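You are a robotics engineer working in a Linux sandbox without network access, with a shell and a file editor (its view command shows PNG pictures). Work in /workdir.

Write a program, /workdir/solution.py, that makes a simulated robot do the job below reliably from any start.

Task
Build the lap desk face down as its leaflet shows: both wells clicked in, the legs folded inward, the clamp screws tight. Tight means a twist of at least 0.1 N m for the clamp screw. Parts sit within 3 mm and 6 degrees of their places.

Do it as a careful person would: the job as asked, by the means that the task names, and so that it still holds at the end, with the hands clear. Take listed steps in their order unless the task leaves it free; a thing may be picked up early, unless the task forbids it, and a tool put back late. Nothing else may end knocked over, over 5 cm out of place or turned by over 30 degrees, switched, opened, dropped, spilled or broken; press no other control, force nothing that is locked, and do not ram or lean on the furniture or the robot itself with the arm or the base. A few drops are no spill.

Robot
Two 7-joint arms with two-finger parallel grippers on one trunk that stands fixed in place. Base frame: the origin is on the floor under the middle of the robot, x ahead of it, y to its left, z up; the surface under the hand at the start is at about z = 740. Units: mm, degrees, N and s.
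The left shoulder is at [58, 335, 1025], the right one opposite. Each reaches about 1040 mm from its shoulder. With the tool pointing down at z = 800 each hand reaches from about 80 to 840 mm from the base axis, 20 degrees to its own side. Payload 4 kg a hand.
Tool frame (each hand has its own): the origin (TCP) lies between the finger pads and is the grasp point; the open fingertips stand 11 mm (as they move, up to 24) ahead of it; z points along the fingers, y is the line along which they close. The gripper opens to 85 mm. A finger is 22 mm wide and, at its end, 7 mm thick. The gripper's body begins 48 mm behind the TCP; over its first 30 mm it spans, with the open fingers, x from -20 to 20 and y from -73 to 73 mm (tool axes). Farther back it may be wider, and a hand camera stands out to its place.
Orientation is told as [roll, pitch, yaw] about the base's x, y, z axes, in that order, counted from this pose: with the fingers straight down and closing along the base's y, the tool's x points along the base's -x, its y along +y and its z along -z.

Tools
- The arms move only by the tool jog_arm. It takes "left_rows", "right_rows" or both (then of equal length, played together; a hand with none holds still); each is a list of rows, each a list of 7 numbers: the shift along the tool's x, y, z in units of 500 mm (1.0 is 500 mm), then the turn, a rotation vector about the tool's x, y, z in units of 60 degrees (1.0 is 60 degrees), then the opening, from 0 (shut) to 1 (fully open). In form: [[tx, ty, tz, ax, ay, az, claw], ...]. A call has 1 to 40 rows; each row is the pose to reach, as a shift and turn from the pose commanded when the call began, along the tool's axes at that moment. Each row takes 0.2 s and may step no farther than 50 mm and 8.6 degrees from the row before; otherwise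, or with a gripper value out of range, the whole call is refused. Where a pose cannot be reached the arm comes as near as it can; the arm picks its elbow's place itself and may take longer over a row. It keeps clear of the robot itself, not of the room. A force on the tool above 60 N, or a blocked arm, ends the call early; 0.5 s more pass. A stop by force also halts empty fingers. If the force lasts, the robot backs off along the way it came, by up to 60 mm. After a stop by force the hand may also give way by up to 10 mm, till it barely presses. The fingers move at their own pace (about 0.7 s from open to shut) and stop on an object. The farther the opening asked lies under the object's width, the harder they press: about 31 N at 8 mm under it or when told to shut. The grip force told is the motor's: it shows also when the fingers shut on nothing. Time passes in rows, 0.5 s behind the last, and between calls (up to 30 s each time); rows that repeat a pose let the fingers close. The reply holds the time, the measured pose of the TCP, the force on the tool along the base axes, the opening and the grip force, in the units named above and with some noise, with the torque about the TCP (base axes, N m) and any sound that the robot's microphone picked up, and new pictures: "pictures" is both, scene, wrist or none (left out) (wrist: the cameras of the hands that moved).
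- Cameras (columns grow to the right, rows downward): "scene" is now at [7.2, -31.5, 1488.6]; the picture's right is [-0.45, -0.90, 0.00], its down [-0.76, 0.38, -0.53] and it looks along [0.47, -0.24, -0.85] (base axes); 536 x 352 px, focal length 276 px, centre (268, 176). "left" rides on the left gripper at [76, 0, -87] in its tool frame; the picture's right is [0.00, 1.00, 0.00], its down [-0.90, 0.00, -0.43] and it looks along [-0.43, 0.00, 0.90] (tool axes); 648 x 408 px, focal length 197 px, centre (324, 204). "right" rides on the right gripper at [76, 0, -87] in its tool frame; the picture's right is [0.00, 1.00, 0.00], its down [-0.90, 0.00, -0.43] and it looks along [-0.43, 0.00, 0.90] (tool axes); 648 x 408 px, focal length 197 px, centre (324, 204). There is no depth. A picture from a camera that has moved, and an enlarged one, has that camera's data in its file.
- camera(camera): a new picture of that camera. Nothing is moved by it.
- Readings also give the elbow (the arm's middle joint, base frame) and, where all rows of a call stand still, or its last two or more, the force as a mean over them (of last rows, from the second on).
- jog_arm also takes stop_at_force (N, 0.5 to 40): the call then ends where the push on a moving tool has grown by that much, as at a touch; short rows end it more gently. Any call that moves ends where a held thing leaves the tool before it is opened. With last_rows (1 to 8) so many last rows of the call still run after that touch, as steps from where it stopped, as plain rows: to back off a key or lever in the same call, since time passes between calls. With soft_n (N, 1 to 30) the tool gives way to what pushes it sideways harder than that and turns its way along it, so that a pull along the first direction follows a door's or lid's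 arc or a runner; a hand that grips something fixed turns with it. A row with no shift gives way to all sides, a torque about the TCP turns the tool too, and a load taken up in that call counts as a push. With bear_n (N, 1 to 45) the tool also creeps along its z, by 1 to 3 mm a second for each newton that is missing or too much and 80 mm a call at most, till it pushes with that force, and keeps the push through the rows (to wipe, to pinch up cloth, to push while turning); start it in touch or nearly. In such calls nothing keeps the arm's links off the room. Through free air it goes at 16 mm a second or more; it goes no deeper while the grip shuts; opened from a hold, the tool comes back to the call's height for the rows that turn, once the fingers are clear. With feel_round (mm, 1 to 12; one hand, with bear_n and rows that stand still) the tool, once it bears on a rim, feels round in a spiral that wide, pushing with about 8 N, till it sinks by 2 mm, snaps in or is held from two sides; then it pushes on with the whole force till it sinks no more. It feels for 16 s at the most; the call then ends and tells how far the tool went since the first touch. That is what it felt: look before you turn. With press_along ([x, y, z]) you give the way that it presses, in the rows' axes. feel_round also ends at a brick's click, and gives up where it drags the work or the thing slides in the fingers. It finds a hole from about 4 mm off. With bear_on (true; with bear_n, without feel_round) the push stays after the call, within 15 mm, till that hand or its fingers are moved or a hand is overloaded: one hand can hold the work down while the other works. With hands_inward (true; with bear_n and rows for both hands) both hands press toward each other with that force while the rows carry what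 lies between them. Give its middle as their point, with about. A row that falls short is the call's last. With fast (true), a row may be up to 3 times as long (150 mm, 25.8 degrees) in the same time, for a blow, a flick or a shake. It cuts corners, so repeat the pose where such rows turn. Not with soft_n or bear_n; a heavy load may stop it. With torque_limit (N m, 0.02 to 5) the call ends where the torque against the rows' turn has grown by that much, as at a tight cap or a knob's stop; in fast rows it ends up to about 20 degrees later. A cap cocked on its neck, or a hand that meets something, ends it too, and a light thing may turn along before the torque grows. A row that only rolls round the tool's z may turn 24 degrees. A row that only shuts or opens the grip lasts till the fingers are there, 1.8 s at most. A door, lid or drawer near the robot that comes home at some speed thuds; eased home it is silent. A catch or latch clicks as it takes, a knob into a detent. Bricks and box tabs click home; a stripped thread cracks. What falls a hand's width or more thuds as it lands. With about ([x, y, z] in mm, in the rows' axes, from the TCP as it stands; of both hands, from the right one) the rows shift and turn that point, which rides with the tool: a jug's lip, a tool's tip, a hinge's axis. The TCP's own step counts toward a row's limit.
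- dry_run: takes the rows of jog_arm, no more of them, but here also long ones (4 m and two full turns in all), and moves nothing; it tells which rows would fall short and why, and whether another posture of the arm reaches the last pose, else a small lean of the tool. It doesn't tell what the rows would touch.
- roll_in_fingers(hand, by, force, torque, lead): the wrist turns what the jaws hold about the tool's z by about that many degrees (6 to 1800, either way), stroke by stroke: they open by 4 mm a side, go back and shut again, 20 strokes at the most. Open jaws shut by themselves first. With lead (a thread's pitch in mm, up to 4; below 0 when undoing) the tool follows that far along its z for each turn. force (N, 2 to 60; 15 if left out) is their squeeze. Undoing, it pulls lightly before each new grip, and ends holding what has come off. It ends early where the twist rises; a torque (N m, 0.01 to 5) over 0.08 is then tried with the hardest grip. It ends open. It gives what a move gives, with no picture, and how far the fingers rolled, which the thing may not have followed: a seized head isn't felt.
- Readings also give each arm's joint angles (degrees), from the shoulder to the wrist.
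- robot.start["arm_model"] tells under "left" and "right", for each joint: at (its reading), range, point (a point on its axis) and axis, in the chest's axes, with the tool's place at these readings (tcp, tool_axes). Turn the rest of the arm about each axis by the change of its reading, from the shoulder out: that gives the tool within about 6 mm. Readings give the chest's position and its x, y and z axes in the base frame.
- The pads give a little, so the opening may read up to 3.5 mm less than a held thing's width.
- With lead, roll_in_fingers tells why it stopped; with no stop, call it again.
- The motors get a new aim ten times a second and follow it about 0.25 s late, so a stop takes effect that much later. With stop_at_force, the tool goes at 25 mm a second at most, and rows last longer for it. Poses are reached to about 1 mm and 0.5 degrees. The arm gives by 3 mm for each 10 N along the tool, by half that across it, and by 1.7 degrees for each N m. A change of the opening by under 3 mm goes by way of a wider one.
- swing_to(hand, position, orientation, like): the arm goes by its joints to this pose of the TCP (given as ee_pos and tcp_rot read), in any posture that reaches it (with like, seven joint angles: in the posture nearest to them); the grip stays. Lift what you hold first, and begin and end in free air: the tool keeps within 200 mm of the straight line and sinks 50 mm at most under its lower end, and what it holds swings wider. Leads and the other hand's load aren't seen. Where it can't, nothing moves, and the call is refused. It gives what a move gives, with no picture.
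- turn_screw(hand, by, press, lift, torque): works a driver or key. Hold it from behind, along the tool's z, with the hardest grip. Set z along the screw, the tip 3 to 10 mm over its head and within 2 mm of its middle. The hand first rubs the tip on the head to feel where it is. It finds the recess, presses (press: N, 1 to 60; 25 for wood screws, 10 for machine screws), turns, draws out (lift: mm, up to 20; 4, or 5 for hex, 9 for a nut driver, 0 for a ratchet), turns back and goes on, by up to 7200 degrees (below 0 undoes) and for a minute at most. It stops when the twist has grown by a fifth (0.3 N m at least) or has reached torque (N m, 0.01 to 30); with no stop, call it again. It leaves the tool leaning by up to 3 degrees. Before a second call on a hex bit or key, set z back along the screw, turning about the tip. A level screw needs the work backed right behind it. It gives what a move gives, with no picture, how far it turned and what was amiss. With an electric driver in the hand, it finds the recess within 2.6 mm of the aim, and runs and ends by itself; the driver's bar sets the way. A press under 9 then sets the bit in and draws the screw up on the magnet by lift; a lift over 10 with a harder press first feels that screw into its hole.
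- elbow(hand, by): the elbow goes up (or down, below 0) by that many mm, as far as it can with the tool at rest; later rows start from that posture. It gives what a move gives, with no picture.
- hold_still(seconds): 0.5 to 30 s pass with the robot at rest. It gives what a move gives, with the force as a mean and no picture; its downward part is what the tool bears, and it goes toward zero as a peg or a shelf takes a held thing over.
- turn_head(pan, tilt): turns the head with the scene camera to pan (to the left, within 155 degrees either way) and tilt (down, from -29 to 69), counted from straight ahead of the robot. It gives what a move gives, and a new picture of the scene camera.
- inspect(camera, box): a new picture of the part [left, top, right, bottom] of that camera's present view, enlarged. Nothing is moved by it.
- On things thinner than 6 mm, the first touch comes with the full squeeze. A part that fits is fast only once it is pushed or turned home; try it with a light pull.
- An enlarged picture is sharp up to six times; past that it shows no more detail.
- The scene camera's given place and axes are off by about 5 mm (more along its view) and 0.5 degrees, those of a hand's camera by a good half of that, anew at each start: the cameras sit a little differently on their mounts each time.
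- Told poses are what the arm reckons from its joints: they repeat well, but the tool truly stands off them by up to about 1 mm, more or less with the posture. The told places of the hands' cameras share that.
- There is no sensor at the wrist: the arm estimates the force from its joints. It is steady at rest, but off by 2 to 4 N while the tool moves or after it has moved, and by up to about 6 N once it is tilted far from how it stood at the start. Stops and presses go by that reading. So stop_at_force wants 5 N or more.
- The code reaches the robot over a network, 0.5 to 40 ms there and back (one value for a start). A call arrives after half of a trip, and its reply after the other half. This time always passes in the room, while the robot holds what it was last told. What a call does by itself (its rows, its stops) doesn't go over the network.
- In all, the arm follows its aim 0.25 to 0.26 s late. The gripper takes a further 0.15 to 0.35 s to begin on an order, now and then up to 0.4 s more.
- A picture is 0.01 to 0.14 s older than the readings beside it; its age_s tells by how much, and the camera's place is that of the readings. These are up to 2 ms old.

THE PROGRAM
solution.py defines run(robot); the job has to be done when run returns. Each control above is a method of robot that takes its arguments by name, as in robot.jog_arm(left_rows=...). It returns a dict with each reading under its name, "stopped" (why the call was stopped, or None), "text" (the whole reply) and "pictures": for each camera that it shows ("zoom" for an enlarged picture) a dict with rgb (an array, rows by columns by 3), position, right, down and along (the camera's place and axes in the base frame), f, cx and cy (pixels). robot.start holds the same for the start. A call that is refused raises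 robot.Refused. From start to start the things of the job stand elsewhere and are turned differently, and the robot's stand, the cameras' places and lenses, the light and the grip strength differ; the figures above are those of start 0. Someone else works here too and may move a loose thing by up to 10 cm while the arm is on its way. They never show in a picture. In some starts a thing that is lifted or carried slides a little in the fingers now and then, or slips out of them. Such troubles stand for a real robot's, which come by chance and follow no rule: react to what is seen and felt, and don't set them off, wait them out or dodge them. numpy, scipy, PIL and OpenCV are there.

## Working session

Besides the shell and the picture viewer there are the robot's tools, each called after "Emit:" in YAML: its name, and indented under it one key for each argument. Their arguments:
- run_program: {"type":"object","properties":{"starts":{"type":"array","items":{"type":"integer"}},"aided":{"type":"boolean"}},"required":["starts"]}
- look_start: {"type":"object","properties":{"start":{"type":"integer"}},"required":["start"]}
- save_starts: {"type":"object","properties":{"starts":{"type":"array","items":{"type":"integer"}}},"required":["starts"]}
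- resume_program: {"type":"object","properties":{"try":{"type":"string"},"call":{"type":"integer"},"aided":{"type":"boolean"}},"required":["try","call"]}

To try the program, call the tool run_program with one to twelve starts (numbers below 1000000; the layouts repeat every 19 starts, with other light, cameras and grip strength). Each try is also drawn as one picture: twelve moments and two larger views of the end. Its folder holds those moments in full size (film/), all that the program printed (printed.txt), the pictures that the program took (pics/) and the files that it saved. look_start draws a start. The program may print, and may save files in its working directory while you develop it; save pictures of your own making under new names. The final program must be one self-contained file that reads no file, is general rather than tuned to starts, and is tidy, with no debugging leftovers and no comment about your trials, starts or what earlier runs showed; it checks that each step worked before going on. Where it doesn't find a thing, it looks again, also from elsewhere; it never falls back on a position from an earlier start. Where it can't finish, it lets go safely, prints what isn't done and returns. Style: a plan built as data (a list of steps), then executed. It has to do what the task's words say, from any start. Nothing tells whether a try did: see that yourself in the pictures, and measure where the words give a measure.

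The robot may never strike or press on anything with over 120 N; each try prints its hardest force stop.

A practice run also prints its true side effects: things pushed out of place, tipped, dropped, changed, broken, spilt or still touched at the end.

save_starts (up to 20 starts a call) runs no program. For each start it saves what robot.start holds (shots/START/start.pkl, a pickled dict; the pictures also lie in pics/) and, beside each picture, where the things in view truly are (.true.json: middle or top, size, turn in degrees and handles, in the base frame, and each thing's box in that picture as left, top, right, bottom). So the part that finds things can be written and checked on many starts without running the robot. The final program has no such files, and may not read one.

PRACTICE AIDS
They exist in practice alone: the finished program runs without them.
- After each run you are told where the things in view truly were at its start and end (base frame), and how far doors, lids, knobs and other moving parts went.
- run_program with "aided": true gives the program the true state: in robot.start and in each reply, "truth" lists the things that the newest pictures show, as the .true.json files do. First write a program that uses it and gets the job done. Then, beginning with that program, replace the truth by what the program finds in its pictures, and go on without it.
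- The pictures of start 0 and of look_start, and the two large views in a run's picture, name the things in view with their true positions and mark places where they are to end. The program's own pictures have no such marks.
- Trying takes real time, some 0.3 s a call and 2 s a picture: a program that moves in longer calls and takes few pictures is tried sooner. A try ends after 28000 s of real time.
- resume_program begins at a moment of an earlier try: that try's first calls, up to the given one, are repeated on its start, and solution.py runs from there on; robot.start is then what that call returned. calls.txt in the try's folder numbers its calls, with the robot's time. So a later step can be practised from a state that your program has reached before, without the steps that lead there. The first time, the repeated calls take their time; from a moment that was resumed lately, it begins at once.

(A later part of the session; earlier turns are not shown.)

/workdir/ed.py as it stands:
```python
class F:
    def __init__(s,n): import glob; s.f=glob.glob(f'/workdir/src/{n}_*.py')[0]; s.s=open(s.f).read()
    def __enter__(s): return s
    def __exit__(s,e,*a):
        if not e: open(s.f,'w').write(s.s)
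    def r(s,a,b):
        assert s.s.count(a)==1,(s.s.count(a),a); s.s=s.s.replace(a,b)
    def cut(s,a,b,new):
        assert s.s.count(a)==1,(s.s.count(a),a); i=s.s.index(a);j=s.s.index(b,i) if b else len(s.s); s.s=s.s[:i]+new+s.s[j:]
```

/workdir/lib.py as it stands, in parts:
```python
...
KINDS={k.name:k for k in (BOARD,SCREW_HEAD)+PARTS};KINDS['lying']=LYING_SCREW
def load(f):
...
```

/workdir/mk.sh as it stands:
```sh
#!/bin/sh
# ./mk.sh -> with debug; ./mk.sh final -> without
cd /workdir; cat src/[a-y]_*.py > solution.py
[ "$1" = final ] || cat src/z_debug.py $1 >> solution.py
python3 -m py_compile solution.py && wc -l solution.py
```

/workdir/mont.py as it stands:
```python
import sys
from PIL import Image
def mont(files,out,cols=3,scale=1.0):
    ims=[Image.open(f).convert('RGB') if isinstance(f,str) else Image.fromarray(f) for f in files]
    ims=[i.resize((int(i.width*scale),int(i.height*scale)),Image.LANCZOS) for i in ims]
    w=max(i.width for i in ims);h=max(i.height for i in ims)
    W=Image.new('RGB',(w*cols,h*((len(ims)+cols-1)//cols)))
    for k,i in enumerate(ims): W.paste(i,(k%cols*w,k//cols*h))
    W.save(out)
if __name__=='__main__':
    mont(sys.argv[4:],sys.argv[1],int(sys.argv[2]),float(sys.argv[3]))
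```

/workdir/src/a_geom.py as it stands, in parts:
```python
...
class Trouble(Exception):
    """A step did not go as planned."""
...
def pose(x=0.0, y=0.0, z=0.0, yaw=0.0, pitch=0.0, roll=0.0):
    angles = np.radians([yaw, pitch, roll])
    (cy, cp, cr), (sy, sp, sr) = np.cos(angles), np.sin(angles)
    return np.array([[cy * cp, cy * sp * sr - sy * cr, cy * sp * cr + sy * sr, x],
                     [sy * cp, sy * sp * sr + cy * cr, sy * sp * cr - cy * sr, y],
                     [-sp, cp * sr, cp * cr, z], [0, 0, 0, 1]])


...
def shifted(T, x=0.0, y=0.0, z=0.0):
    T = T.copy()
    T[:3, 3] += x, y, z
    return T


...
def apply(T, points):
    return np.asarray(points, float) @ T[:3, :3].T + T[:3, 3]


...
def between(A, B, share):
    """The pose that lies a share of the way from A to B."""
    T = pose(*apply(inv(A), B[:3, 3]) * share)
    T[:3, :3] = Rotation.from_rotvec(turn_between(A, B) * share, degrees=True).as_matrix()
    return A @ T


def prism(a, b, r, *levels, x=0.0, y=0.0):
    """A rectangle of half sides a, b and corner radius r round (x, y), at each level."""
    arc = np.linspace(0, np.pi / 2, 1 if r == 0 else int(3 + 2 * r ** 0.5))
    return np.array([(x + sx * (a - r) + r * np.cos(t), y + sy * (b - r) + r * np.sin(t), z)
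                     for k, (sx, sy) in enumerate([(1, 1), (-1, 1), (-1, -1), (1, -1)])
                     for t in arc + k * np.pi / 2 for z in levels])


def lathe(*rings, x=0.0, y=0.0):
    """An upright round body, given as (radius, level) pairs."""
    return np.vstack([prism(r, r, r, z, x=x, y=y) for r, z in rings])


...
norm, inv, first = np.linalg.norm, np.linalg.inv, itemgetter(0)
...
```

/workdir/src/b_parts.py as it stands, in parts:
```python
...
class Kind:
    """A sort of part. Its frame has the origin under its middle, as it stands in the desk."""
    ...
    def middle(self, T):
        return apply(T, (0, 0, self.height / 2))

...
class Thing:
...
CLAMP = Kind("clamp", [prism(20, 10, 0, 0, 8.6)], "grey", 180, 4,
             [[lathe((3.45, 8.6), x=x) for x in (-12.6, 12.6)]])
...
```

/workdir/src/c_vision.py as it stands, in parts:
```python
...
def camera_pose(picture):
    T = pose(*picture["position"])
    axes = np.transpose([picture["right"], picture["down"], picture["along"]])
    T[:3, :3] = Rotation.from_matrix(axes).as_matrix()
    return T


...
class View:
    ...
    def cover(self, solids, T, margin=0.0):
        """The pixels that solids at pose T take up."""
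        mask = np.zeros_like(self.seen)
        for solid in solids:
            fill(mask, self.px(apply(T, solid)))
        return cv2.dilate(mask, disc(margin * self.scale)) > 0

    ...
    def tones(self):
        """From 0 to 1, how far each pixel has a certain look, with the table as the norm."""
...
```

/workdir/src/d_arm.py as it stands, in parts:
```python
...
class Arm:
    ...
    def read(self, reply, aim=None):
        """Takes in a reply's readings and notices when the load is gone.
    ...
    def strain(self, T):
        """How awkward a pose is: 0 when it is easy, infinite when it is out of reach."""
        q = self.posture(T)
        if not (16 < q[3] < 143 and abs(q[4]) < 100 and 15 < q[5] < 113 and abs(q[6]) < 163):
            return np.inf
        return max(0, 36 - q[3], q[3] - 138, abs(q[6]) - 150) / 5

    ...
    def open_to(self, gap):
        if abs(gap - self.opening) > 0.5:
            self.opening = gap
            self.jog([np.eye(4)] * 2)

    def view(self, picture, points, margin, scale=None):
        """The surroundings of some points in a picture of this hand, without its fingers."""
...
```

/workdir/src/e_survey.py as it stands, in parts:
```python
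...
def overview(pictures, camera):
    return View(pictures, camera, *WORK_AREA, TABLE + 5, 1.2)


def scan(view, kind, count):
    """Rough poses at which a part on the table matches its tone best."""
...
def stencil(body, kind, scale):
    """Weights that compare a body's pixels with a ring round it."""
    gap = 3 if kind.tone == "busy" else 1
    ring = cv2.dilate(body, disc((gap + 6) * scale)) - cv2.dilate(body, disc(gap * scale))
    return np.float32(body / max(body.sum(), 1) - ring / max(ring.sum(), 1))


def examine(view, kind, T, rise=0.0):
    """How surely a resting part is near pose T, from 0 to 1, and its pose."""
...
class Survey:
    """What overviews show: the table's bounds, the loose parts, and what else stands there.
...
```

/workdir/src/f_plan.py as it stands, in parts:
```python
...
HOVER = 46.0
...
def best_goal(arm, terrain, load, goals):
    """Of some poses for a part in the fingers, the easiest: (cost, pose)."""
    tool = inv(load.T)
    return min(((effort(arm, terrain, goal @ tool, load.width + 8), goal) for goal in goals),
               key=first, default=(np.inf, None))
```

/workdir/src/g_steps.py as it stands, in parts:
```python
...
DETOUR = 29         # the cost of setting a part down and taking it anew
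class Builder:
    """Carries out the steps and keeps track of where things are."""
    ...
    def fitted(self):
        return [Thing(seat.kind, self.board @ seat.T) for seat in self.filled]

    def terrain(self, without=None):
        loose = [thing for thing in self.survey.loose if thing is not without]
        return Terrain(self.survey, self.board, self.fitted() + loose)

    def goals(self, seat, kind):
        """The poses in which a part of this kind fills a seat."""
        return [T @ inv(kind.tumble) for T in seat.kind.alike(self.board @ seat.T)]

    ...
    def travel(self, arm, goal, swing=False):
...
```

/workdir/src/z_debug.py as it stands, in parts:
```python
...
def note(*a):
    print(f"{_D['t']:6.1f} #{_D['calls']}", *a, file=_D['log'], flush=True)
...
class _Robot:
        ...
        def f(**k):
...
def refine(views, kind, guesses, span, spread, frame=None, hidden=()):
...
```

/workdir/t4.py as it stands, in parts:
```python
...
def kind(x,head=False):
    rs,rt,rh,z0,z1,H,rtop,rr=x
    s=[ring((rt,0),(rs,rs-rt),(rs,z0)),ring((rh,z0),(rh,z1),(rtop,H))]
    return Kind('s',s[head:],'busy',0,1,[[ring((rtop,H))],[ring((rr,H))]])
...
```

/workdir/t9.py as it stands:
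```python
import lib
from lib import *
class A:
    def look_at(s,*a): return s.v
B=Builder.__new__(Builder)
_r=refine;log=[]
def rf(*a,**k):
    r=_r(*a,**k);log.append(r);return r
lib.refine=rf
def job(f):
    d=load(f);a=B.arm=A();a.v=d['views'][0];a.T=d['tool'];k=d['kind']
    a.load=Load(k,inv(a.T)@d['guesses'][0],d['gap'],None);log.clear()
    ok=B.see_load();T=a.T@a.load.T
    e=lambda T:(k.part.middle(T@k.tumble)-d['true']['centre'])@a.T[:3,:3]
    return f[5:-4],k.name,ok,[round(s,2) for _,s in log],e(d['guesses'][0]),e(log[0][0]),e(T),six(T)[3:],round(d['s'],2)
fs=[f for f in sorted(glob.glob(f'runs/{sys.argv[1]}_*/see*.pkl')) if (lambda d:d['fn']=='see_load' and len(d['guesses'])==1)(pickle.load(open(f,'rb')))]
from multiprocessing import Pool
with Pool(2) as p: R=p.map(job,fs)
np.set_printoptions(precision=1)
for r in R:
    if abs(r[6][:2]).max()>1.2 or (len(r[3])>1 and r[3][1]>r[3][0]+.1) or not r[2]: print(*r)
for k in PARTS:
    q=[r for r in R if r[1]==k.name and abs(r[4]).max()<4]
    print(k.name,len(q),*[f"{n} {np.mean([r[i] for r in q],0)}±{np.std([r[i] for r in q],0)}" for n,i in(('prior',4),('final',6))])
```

View /workdir/v/m.png

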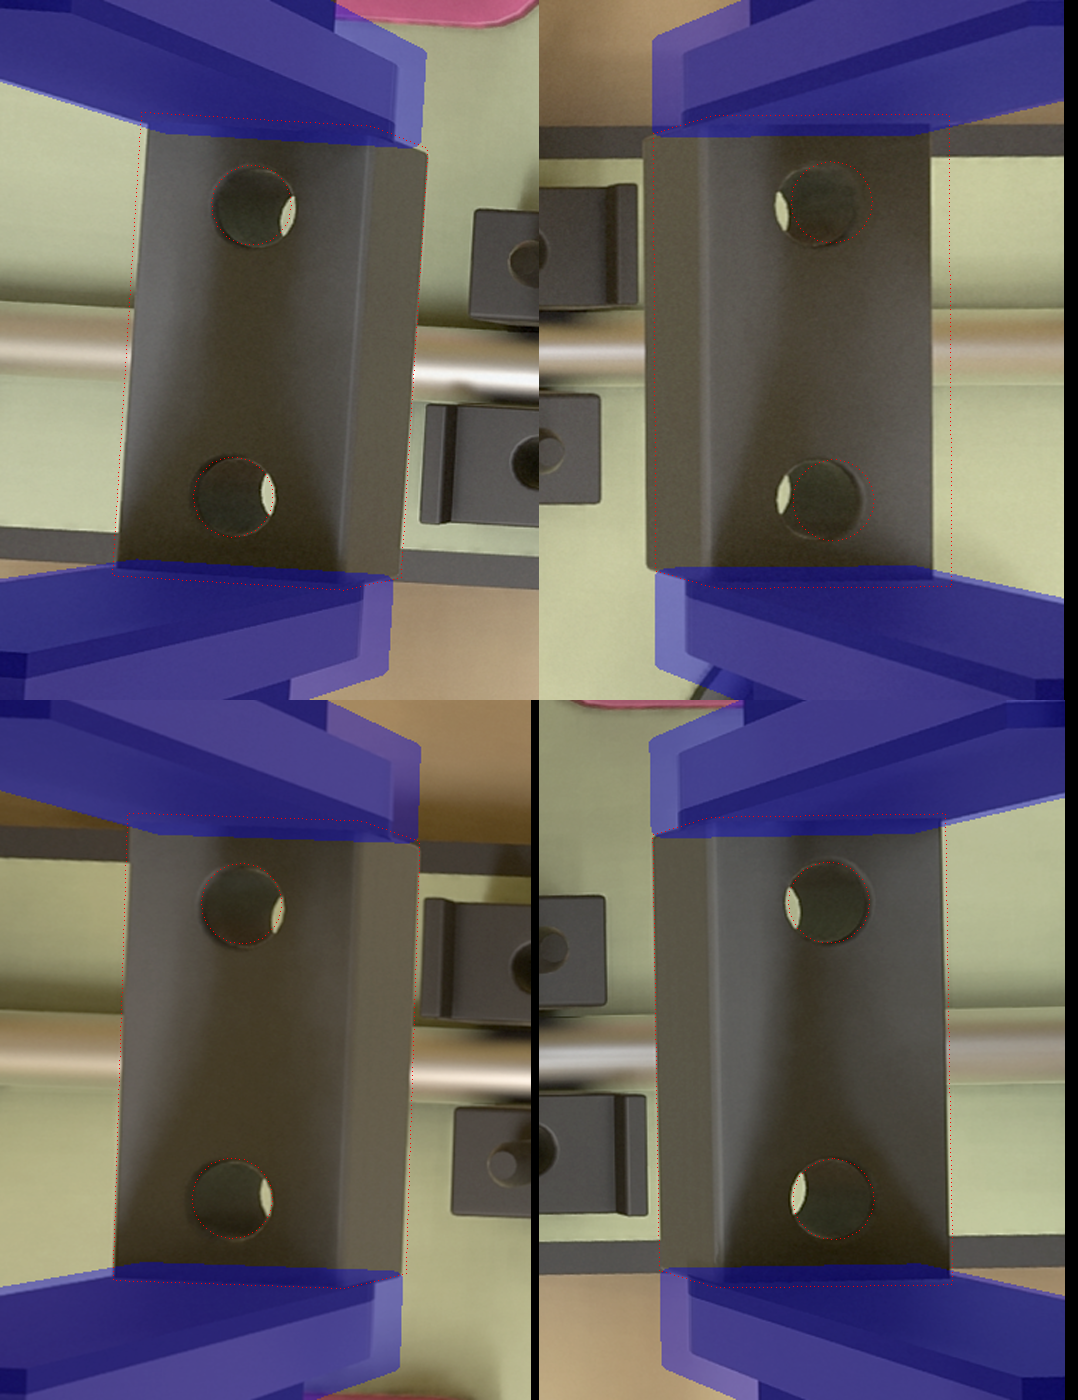

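```bash
cd /workdir && cat > t10.py <<'E'
from lib import *
D=[d for d in (load(f) for f in sorted(glob.glob('runs/032_*/see0[2-5]*.pkl'))) if d['kind'] is CLAMP and (d['fn']=='see_load' and len(d['guesses'])==1)]
def model(ct,cb,hx,hr): return Kind('c',[np.vstack([prism(20-cb,10-cb,0,0),prism(20,10,0,cb,8.6-ct),prism(20-ct,10-ct,0,8.6)])],'grey',180,4,[[lathe((hr,8.6),x=x) for x in(-hx,hx)]])
def job(p):
    K=model(*p);R=[]
    for d in D:
        T,s=refine(d['views'],K,d['guesses'],1.5,(3,.5,3,1,0,0),d['tool'])
        R.append([s,*((K.middle(T)-K.middle(d['guesses'][0]))@d['tool'][:3,:3])])
    return p,np.median(R,0),np.std(R,0)
from multiprocessing import Pool
with Pool(2) as p:
    for r in p.map(job,[(0,0,12.6,3.45),(.5,0,12.6,3.45),(.8,0,12.6,3.45),(.3,.3,12.6,3.45),(.5,.5,12.6,3.45),(.7,.3,12.6,3.45),(.7,.7,12.6,3.45),(.5,.5,12.5,3.45),(.5,.5,12.7,3.45),(.5,.5,12.6,3.35),(.5,.5,12.6,3.55),(.5,.5,12.6,3.7)]): print(*r)
E
time python3 t10.py
```

```text
(0, 0, 12.6, 3.45) [ 0.83 -0.76 -0.02  0.93] [0.06 0.41 0.13 0.61]
(0.5, 0, 12.6, 3.45) [ 0.79  0.18 -0.03 -0.77] [0.05 0.37 0.17 0.56]
(0.8, 0, 12.6, 3.45) [ 0.78  0.71 -0.09 -1.65] [0.06 0.37 0.22 0.56]
(0.3, 0.3, 12.6, 3.45) [ 0.83  0.35  0.01 -0.77] [0.06 0.36 0.16 0.54]
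(0.5, 0.5, 12.6, 3.45) [ 0.8   1.09 -0.   -1.81] [0.05 0.38 0.17 0.57]
(0.7, 0.3, 12.6, 3.45) [ 0.77  1.08 -0.05 -2.01] [0.05 0.38 0.2  0.57]
(0.7, 0.7, 12.6, 3.45) [ 0.77  1.86 -0.04 -2.97] [0.05 0.45 0.18 0.66]
(0.5, 0.5, 12.5, 3.45) [ 0.81  1.1  -0.   -1.82] [0.05 0.38 0.17 0.56]
(0.5, 0.5, 12.7, 3.45) [ 0.78  1.07  0.   -1.81] [0.05 0.39 0.17 0.58]
(0.5, 0.5, 12.6, 3.35) [ 0.79  1.11  0.   -1.8 ] [0.05 0.38 0.16 0.56]
(0.5, 0.5, 12.6, 3.55) [ 0.82  1.08 -0.01 -1.82] [0.06 0.39 0.2  0.58]
(0.5, 0.5, 12.6, 3.7) [ 0.8   1.06 -0.05 -1.82] [0.06 0.4  0.17 0.6 ]
real	0m6.647s
user	0m10.992s
sys	0m0.379s
```

```bash
cd /workdir && cat > e4.py <<'E'
from ed import F
with F('b') as f:
    f.r('[prism(20, 10, 0, 0, 8.6)]','[prism(19.9, 9.88, 0, 0, 8.6)]')
    f.r('lathe((3.45, 8.6), x=x) for x in (-12.6, 12.6)','lathe((3.52, 8.6), x=x) for x in (-12.55, 12.55)')
with F('c') as f:
    f.r('''    outlines = kind.outlines + kind.fine if views[0].scale > 3 else kind.outlines
''','''    outlines = kind.outlines + (kind.fine if views[0].scale > 3 and hand is None else [])
''')
E
python3 e4.py; python3 t9.py 032 | grep -v "start7/"
cat > t6.py <<'E'
import lib
from lib import *
import re
def ex(view,kind,T):
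    s,T=examine(view,kind,T)
    body=np.uint8(view.cover(kind.solids,T));w=np.minimum(stencil(body,kind,view.scale),view.seen);t=view.tones['busy']
    b=(w*t)[w>0].sum();ring=t[(w<0)&(view.seen>0)]
    sc=s/((w*t).sum()+1e-9)
    return T,s,(b-np.sqrt((ring**2).mean()))*sc,(b-(ring**3).mean()**(1/3))*sc
def job(f):
    d=pickle.load(open(f,'rb'))
    if sum(n=='screw' for n,T in d['fitted'])<3: return
    L=open(os.path.dirname(f)+'/log.txt').read().split('   loose [')[int(re.findall(r'\d+',f)[-1])]
    m=re.search(r'LYING.*TRUE \[(.*?)\]',L)
    if not m: return
    tr=np.array(eval(m[1]))
    v=overview(d['pics'],camera_pose(d['pics'][0])@d['off']);F=[]
    def find(S,kind,count):
        if not count: return
        for way in kind.ways:
            for T in scan(v,way,27):
                T,*s=ex(v,way,T);F.append((norm(T[:2,3]-tr[:2])<14,*(np.array(s)*.75**(way is not kind))))
    lib.Survey.find=find
    Survey([v],d['board'],[Thing(KINDS[n],T) for n,T in d['fitted']],[]);F=np.nan_to_num(np.array(F+[(1,0,0,0)]))
    return f[5:],tr,F[F[:,0]>0,1:].max(0),F[F[:,0]==0,1:].max(0)
from multiprocessing import Pool
import warnings;warnings.simplefilter('ignore')
with Pool(2) as p:
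    for r in p.map(job,sorted(glob.glob('runs/032_*/survey*.pkl'))):
        if r: print(*r)
E
time python3 t6.py
```

```text
032_start11/see057 screw True [0.57, 0.81] [0.2 0.2 1.2] [-0.4  0.2  1.1] [-0.9  0.2  1.1] [-86.6   2.8  -2.8] 0.58
032_start12/see011 crayon well True [0.98] [-1.9  0.1  1. ] [-1.5  0.   0.5] [-1.5  0.   0.5] [-87.   -0.1  -0.1] 0.98
032_start12/see035 clamp True [0.83, 0.82] [-1.6  0.3  1.1] [-1.7  0.4  0.8] [-1.7  0.4  0.8] [-86.9   0.2   0. ] 0.85
032_start13/see005 pen well True [0.16, 1.0] [-0.5  0.4 -9.2] [-1.3  0.8 -9.2] [-0.4  0.5  1.1] [-89.9  -0.    0.2] 0.16
032_start13/see008 pen well True [0.32, 0.94] [ 7.  -2.2 -6.1] [ 5.3 -2.8 -6.1] [-0.1 -0.5  0.9] [-91.   17.   -4.7] 0.32
032_start13/see030 leg True [0.51, 0.7] [-0.3  0.2 -4. ] [-0.5  0.4 -4.1] [-0.5  0.3 -3.9] [89.7  0.   1.8] 0.51
032_start18/see011 crayon well True [0.55, 0.97] [-0.1  0.1 -3.2] [ 0.9  0.4 -2.6] [-0.2  0.1  1.1] [-91.   -0.2   0.7] 0.55
032_start18/see017 leg True [0.53, 0.83] [ 0.2  0.7 -3.9] [ 0.9  1.2 -4.1] [-0.5  0.6 -3. ] [-91.    0.4  -0.1] 0.52
leg 16 prior [-0.1  0.2 -0.4]±[0.5 0.3 1. ] final [0.1 0.2 0.4]±[0.5 0.3 0.9]
crayon well 10 prior [-0.5 -0.   0.4]±[0.6 0.4 1.2] final [-0.4 -0.   0.7]±[0.6 0.4 0.3]
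pen well 10 prior [0.3 0.1 0.6]±[0.4 0.3 0.4] final [0.  0.  0.8]±[0.3 0.3 0.3]
clamp 36 prior [-0.2  0.   0.5]±[0.5 0.4 0.6] final [-0.3 -0.   0.5]±[0.5 0.4 0.5]
screw 29 prior [ 0.  -0.1  0.1]±[0.3 0.4 0.4] final [ 0.1 -0.1  0. ]±[0.4 0.5 0.5]
032_start10/survey3.pkl [380 121 744] [0.48 0.39 0.32] [0.34 0.22 0.15]
032_start11/survey4.pkl [474  -1 761] [0. 0. 0.] [0.26 0.16 0.11]
032_start11/survey5.pkl [474  -1 761] [0. 0. 0.] [0.28 0.18 0.12]
032_start11/survey6.pkl [474  -1 761] [0. 0. 0.] [0.3  0.18 0.13]
032_start12/survey3.pkl [ 398 -224  765] [0. 0. 0.] [0.38 0.23 0.15]
032_start12/survey4.pkl [485 -76 744] [0.31 0.21 0.16] [0.3  0.17 0.11]
032_start12/survey5.pkl [485 -76 744] [0.3  0.21 0.16] [0.29 0.17 0.11]
032_start13/survey3.pkl [283  98 765] [0. 0. 0.] [0.28 0.18 0.12]
032_start13/survey4.pkl [ 463 -155  744] [0.44 0.39 0.31] [0.31 0.22 0.17]
032_start13/survey5.pkl [ 463 -155  744] [0.49 0.43 0.34] [0.26 0.14 0.08]
032_start14/survey3.pkl [575 127 744] [0.36 0.27 0.21] [0.37 0.28 0.21]
032_start14/survey4.pkl [484 200 765] [0. 0. 0.] [0.37 0.32 0.24]
032_start14/survey5.pkl [380 195 765] [0. 0. 0.] [0.37 0.28 0.22]
032_start16/survey3.pkl [555  84 744] [0.48 0.38 0.3 ] [0.35 0.24 0.16]
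032_start17/survey4.pkl [456 -52 744] [0.19 0.18 0.11] [0.35 0.24 0.17]
032_start17/survey6.pkl [456 -52 744] [0.24 0.24 0.15] [0.35 0.24 0.17]
032_start18/survey3.pkl [578 -33 744] [0.48 0.34 0.26] [0.34 0.21 0.14]
032_start18/survey4.pkl [578 -33 744] [0.5  0.36 0.27] [0.28 0.18 0.12]
032_start18/survey5.pkl [578 -33 744] [0.51 0.36 0.27] [0.24 0.14 0.11]
032_start3/survey3.pkl [527 130 744] [0.48 0.36 0.28] [0.31 0.17 0.11]
real	0m44.526s
user	1m19.429s
sys	0m1.324s
```

```bash
cd /workdir && cat > e5.py <<'E'
from ed import F
with F('g') as f:
    f.r('''        pivot, found = pose(*thing.kind.middle(thing.T)), []
''','''        pivot, found = pose(*thing.kind.middle(thing.T)), []
        twins = [other for other in self.fitted() if other.kind is thing.kind.part]
''')
    f.r('''(3, 3, 0.3, 4 * bool(steps), 0, 0))''','''(3, 3, 0.3, 4 * bool(steps), 0, 0),
                              hidden=twins)''')
E
python3 e5.py; cat > dev/inj2.py <<'E'

_insert, _dropped, _rng = Builder.insert, set(), []
def _drop(self, seat):
    arm, load = self.arm, self.arm.load
    if not _rng: _rng.append(np.random.default_rng(int(abs(sum(self.robot.start['left_ee_pos'])) * 10) + SEED))
    cost, goal = best_goal(arm, self.terrain(), load, self.goals(seat, load.kind))
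    if seat.name not in _dropped and cost < DETOUR:
        _dropped.add(seat.name); p, share = _rng[0].random(2)
        if p < PROB:
            G = shifted(goal @ inv(load.T), z=HOVER); share = min(1, share * 1.1)
            seat.outlook = arm, shifted(goal @ inv(load.T), z=35)
            T = between(arm.aim, G, share)
            if arm.strain(T) == np.inf: T[:3, :3] = G[:3, :3]
            self.travel(arm, T)
            note('DROP', seat.name, round(share, 2), apply(inv(self.board), load.kind.middle(arm.T @ load.T)))
            arm.load = None; arm.open_to(load.width + 4); arm.open_to(0); raise Trouble('dropped on purpose')
    return _insert(self, seat)
Builder.insert = _drop
Builder.tighten = lambda *a: None
SEED, PROB = 0, 0.4
E
./mk.sh dev/inj2.py
```

```text
1448 solution.py
```

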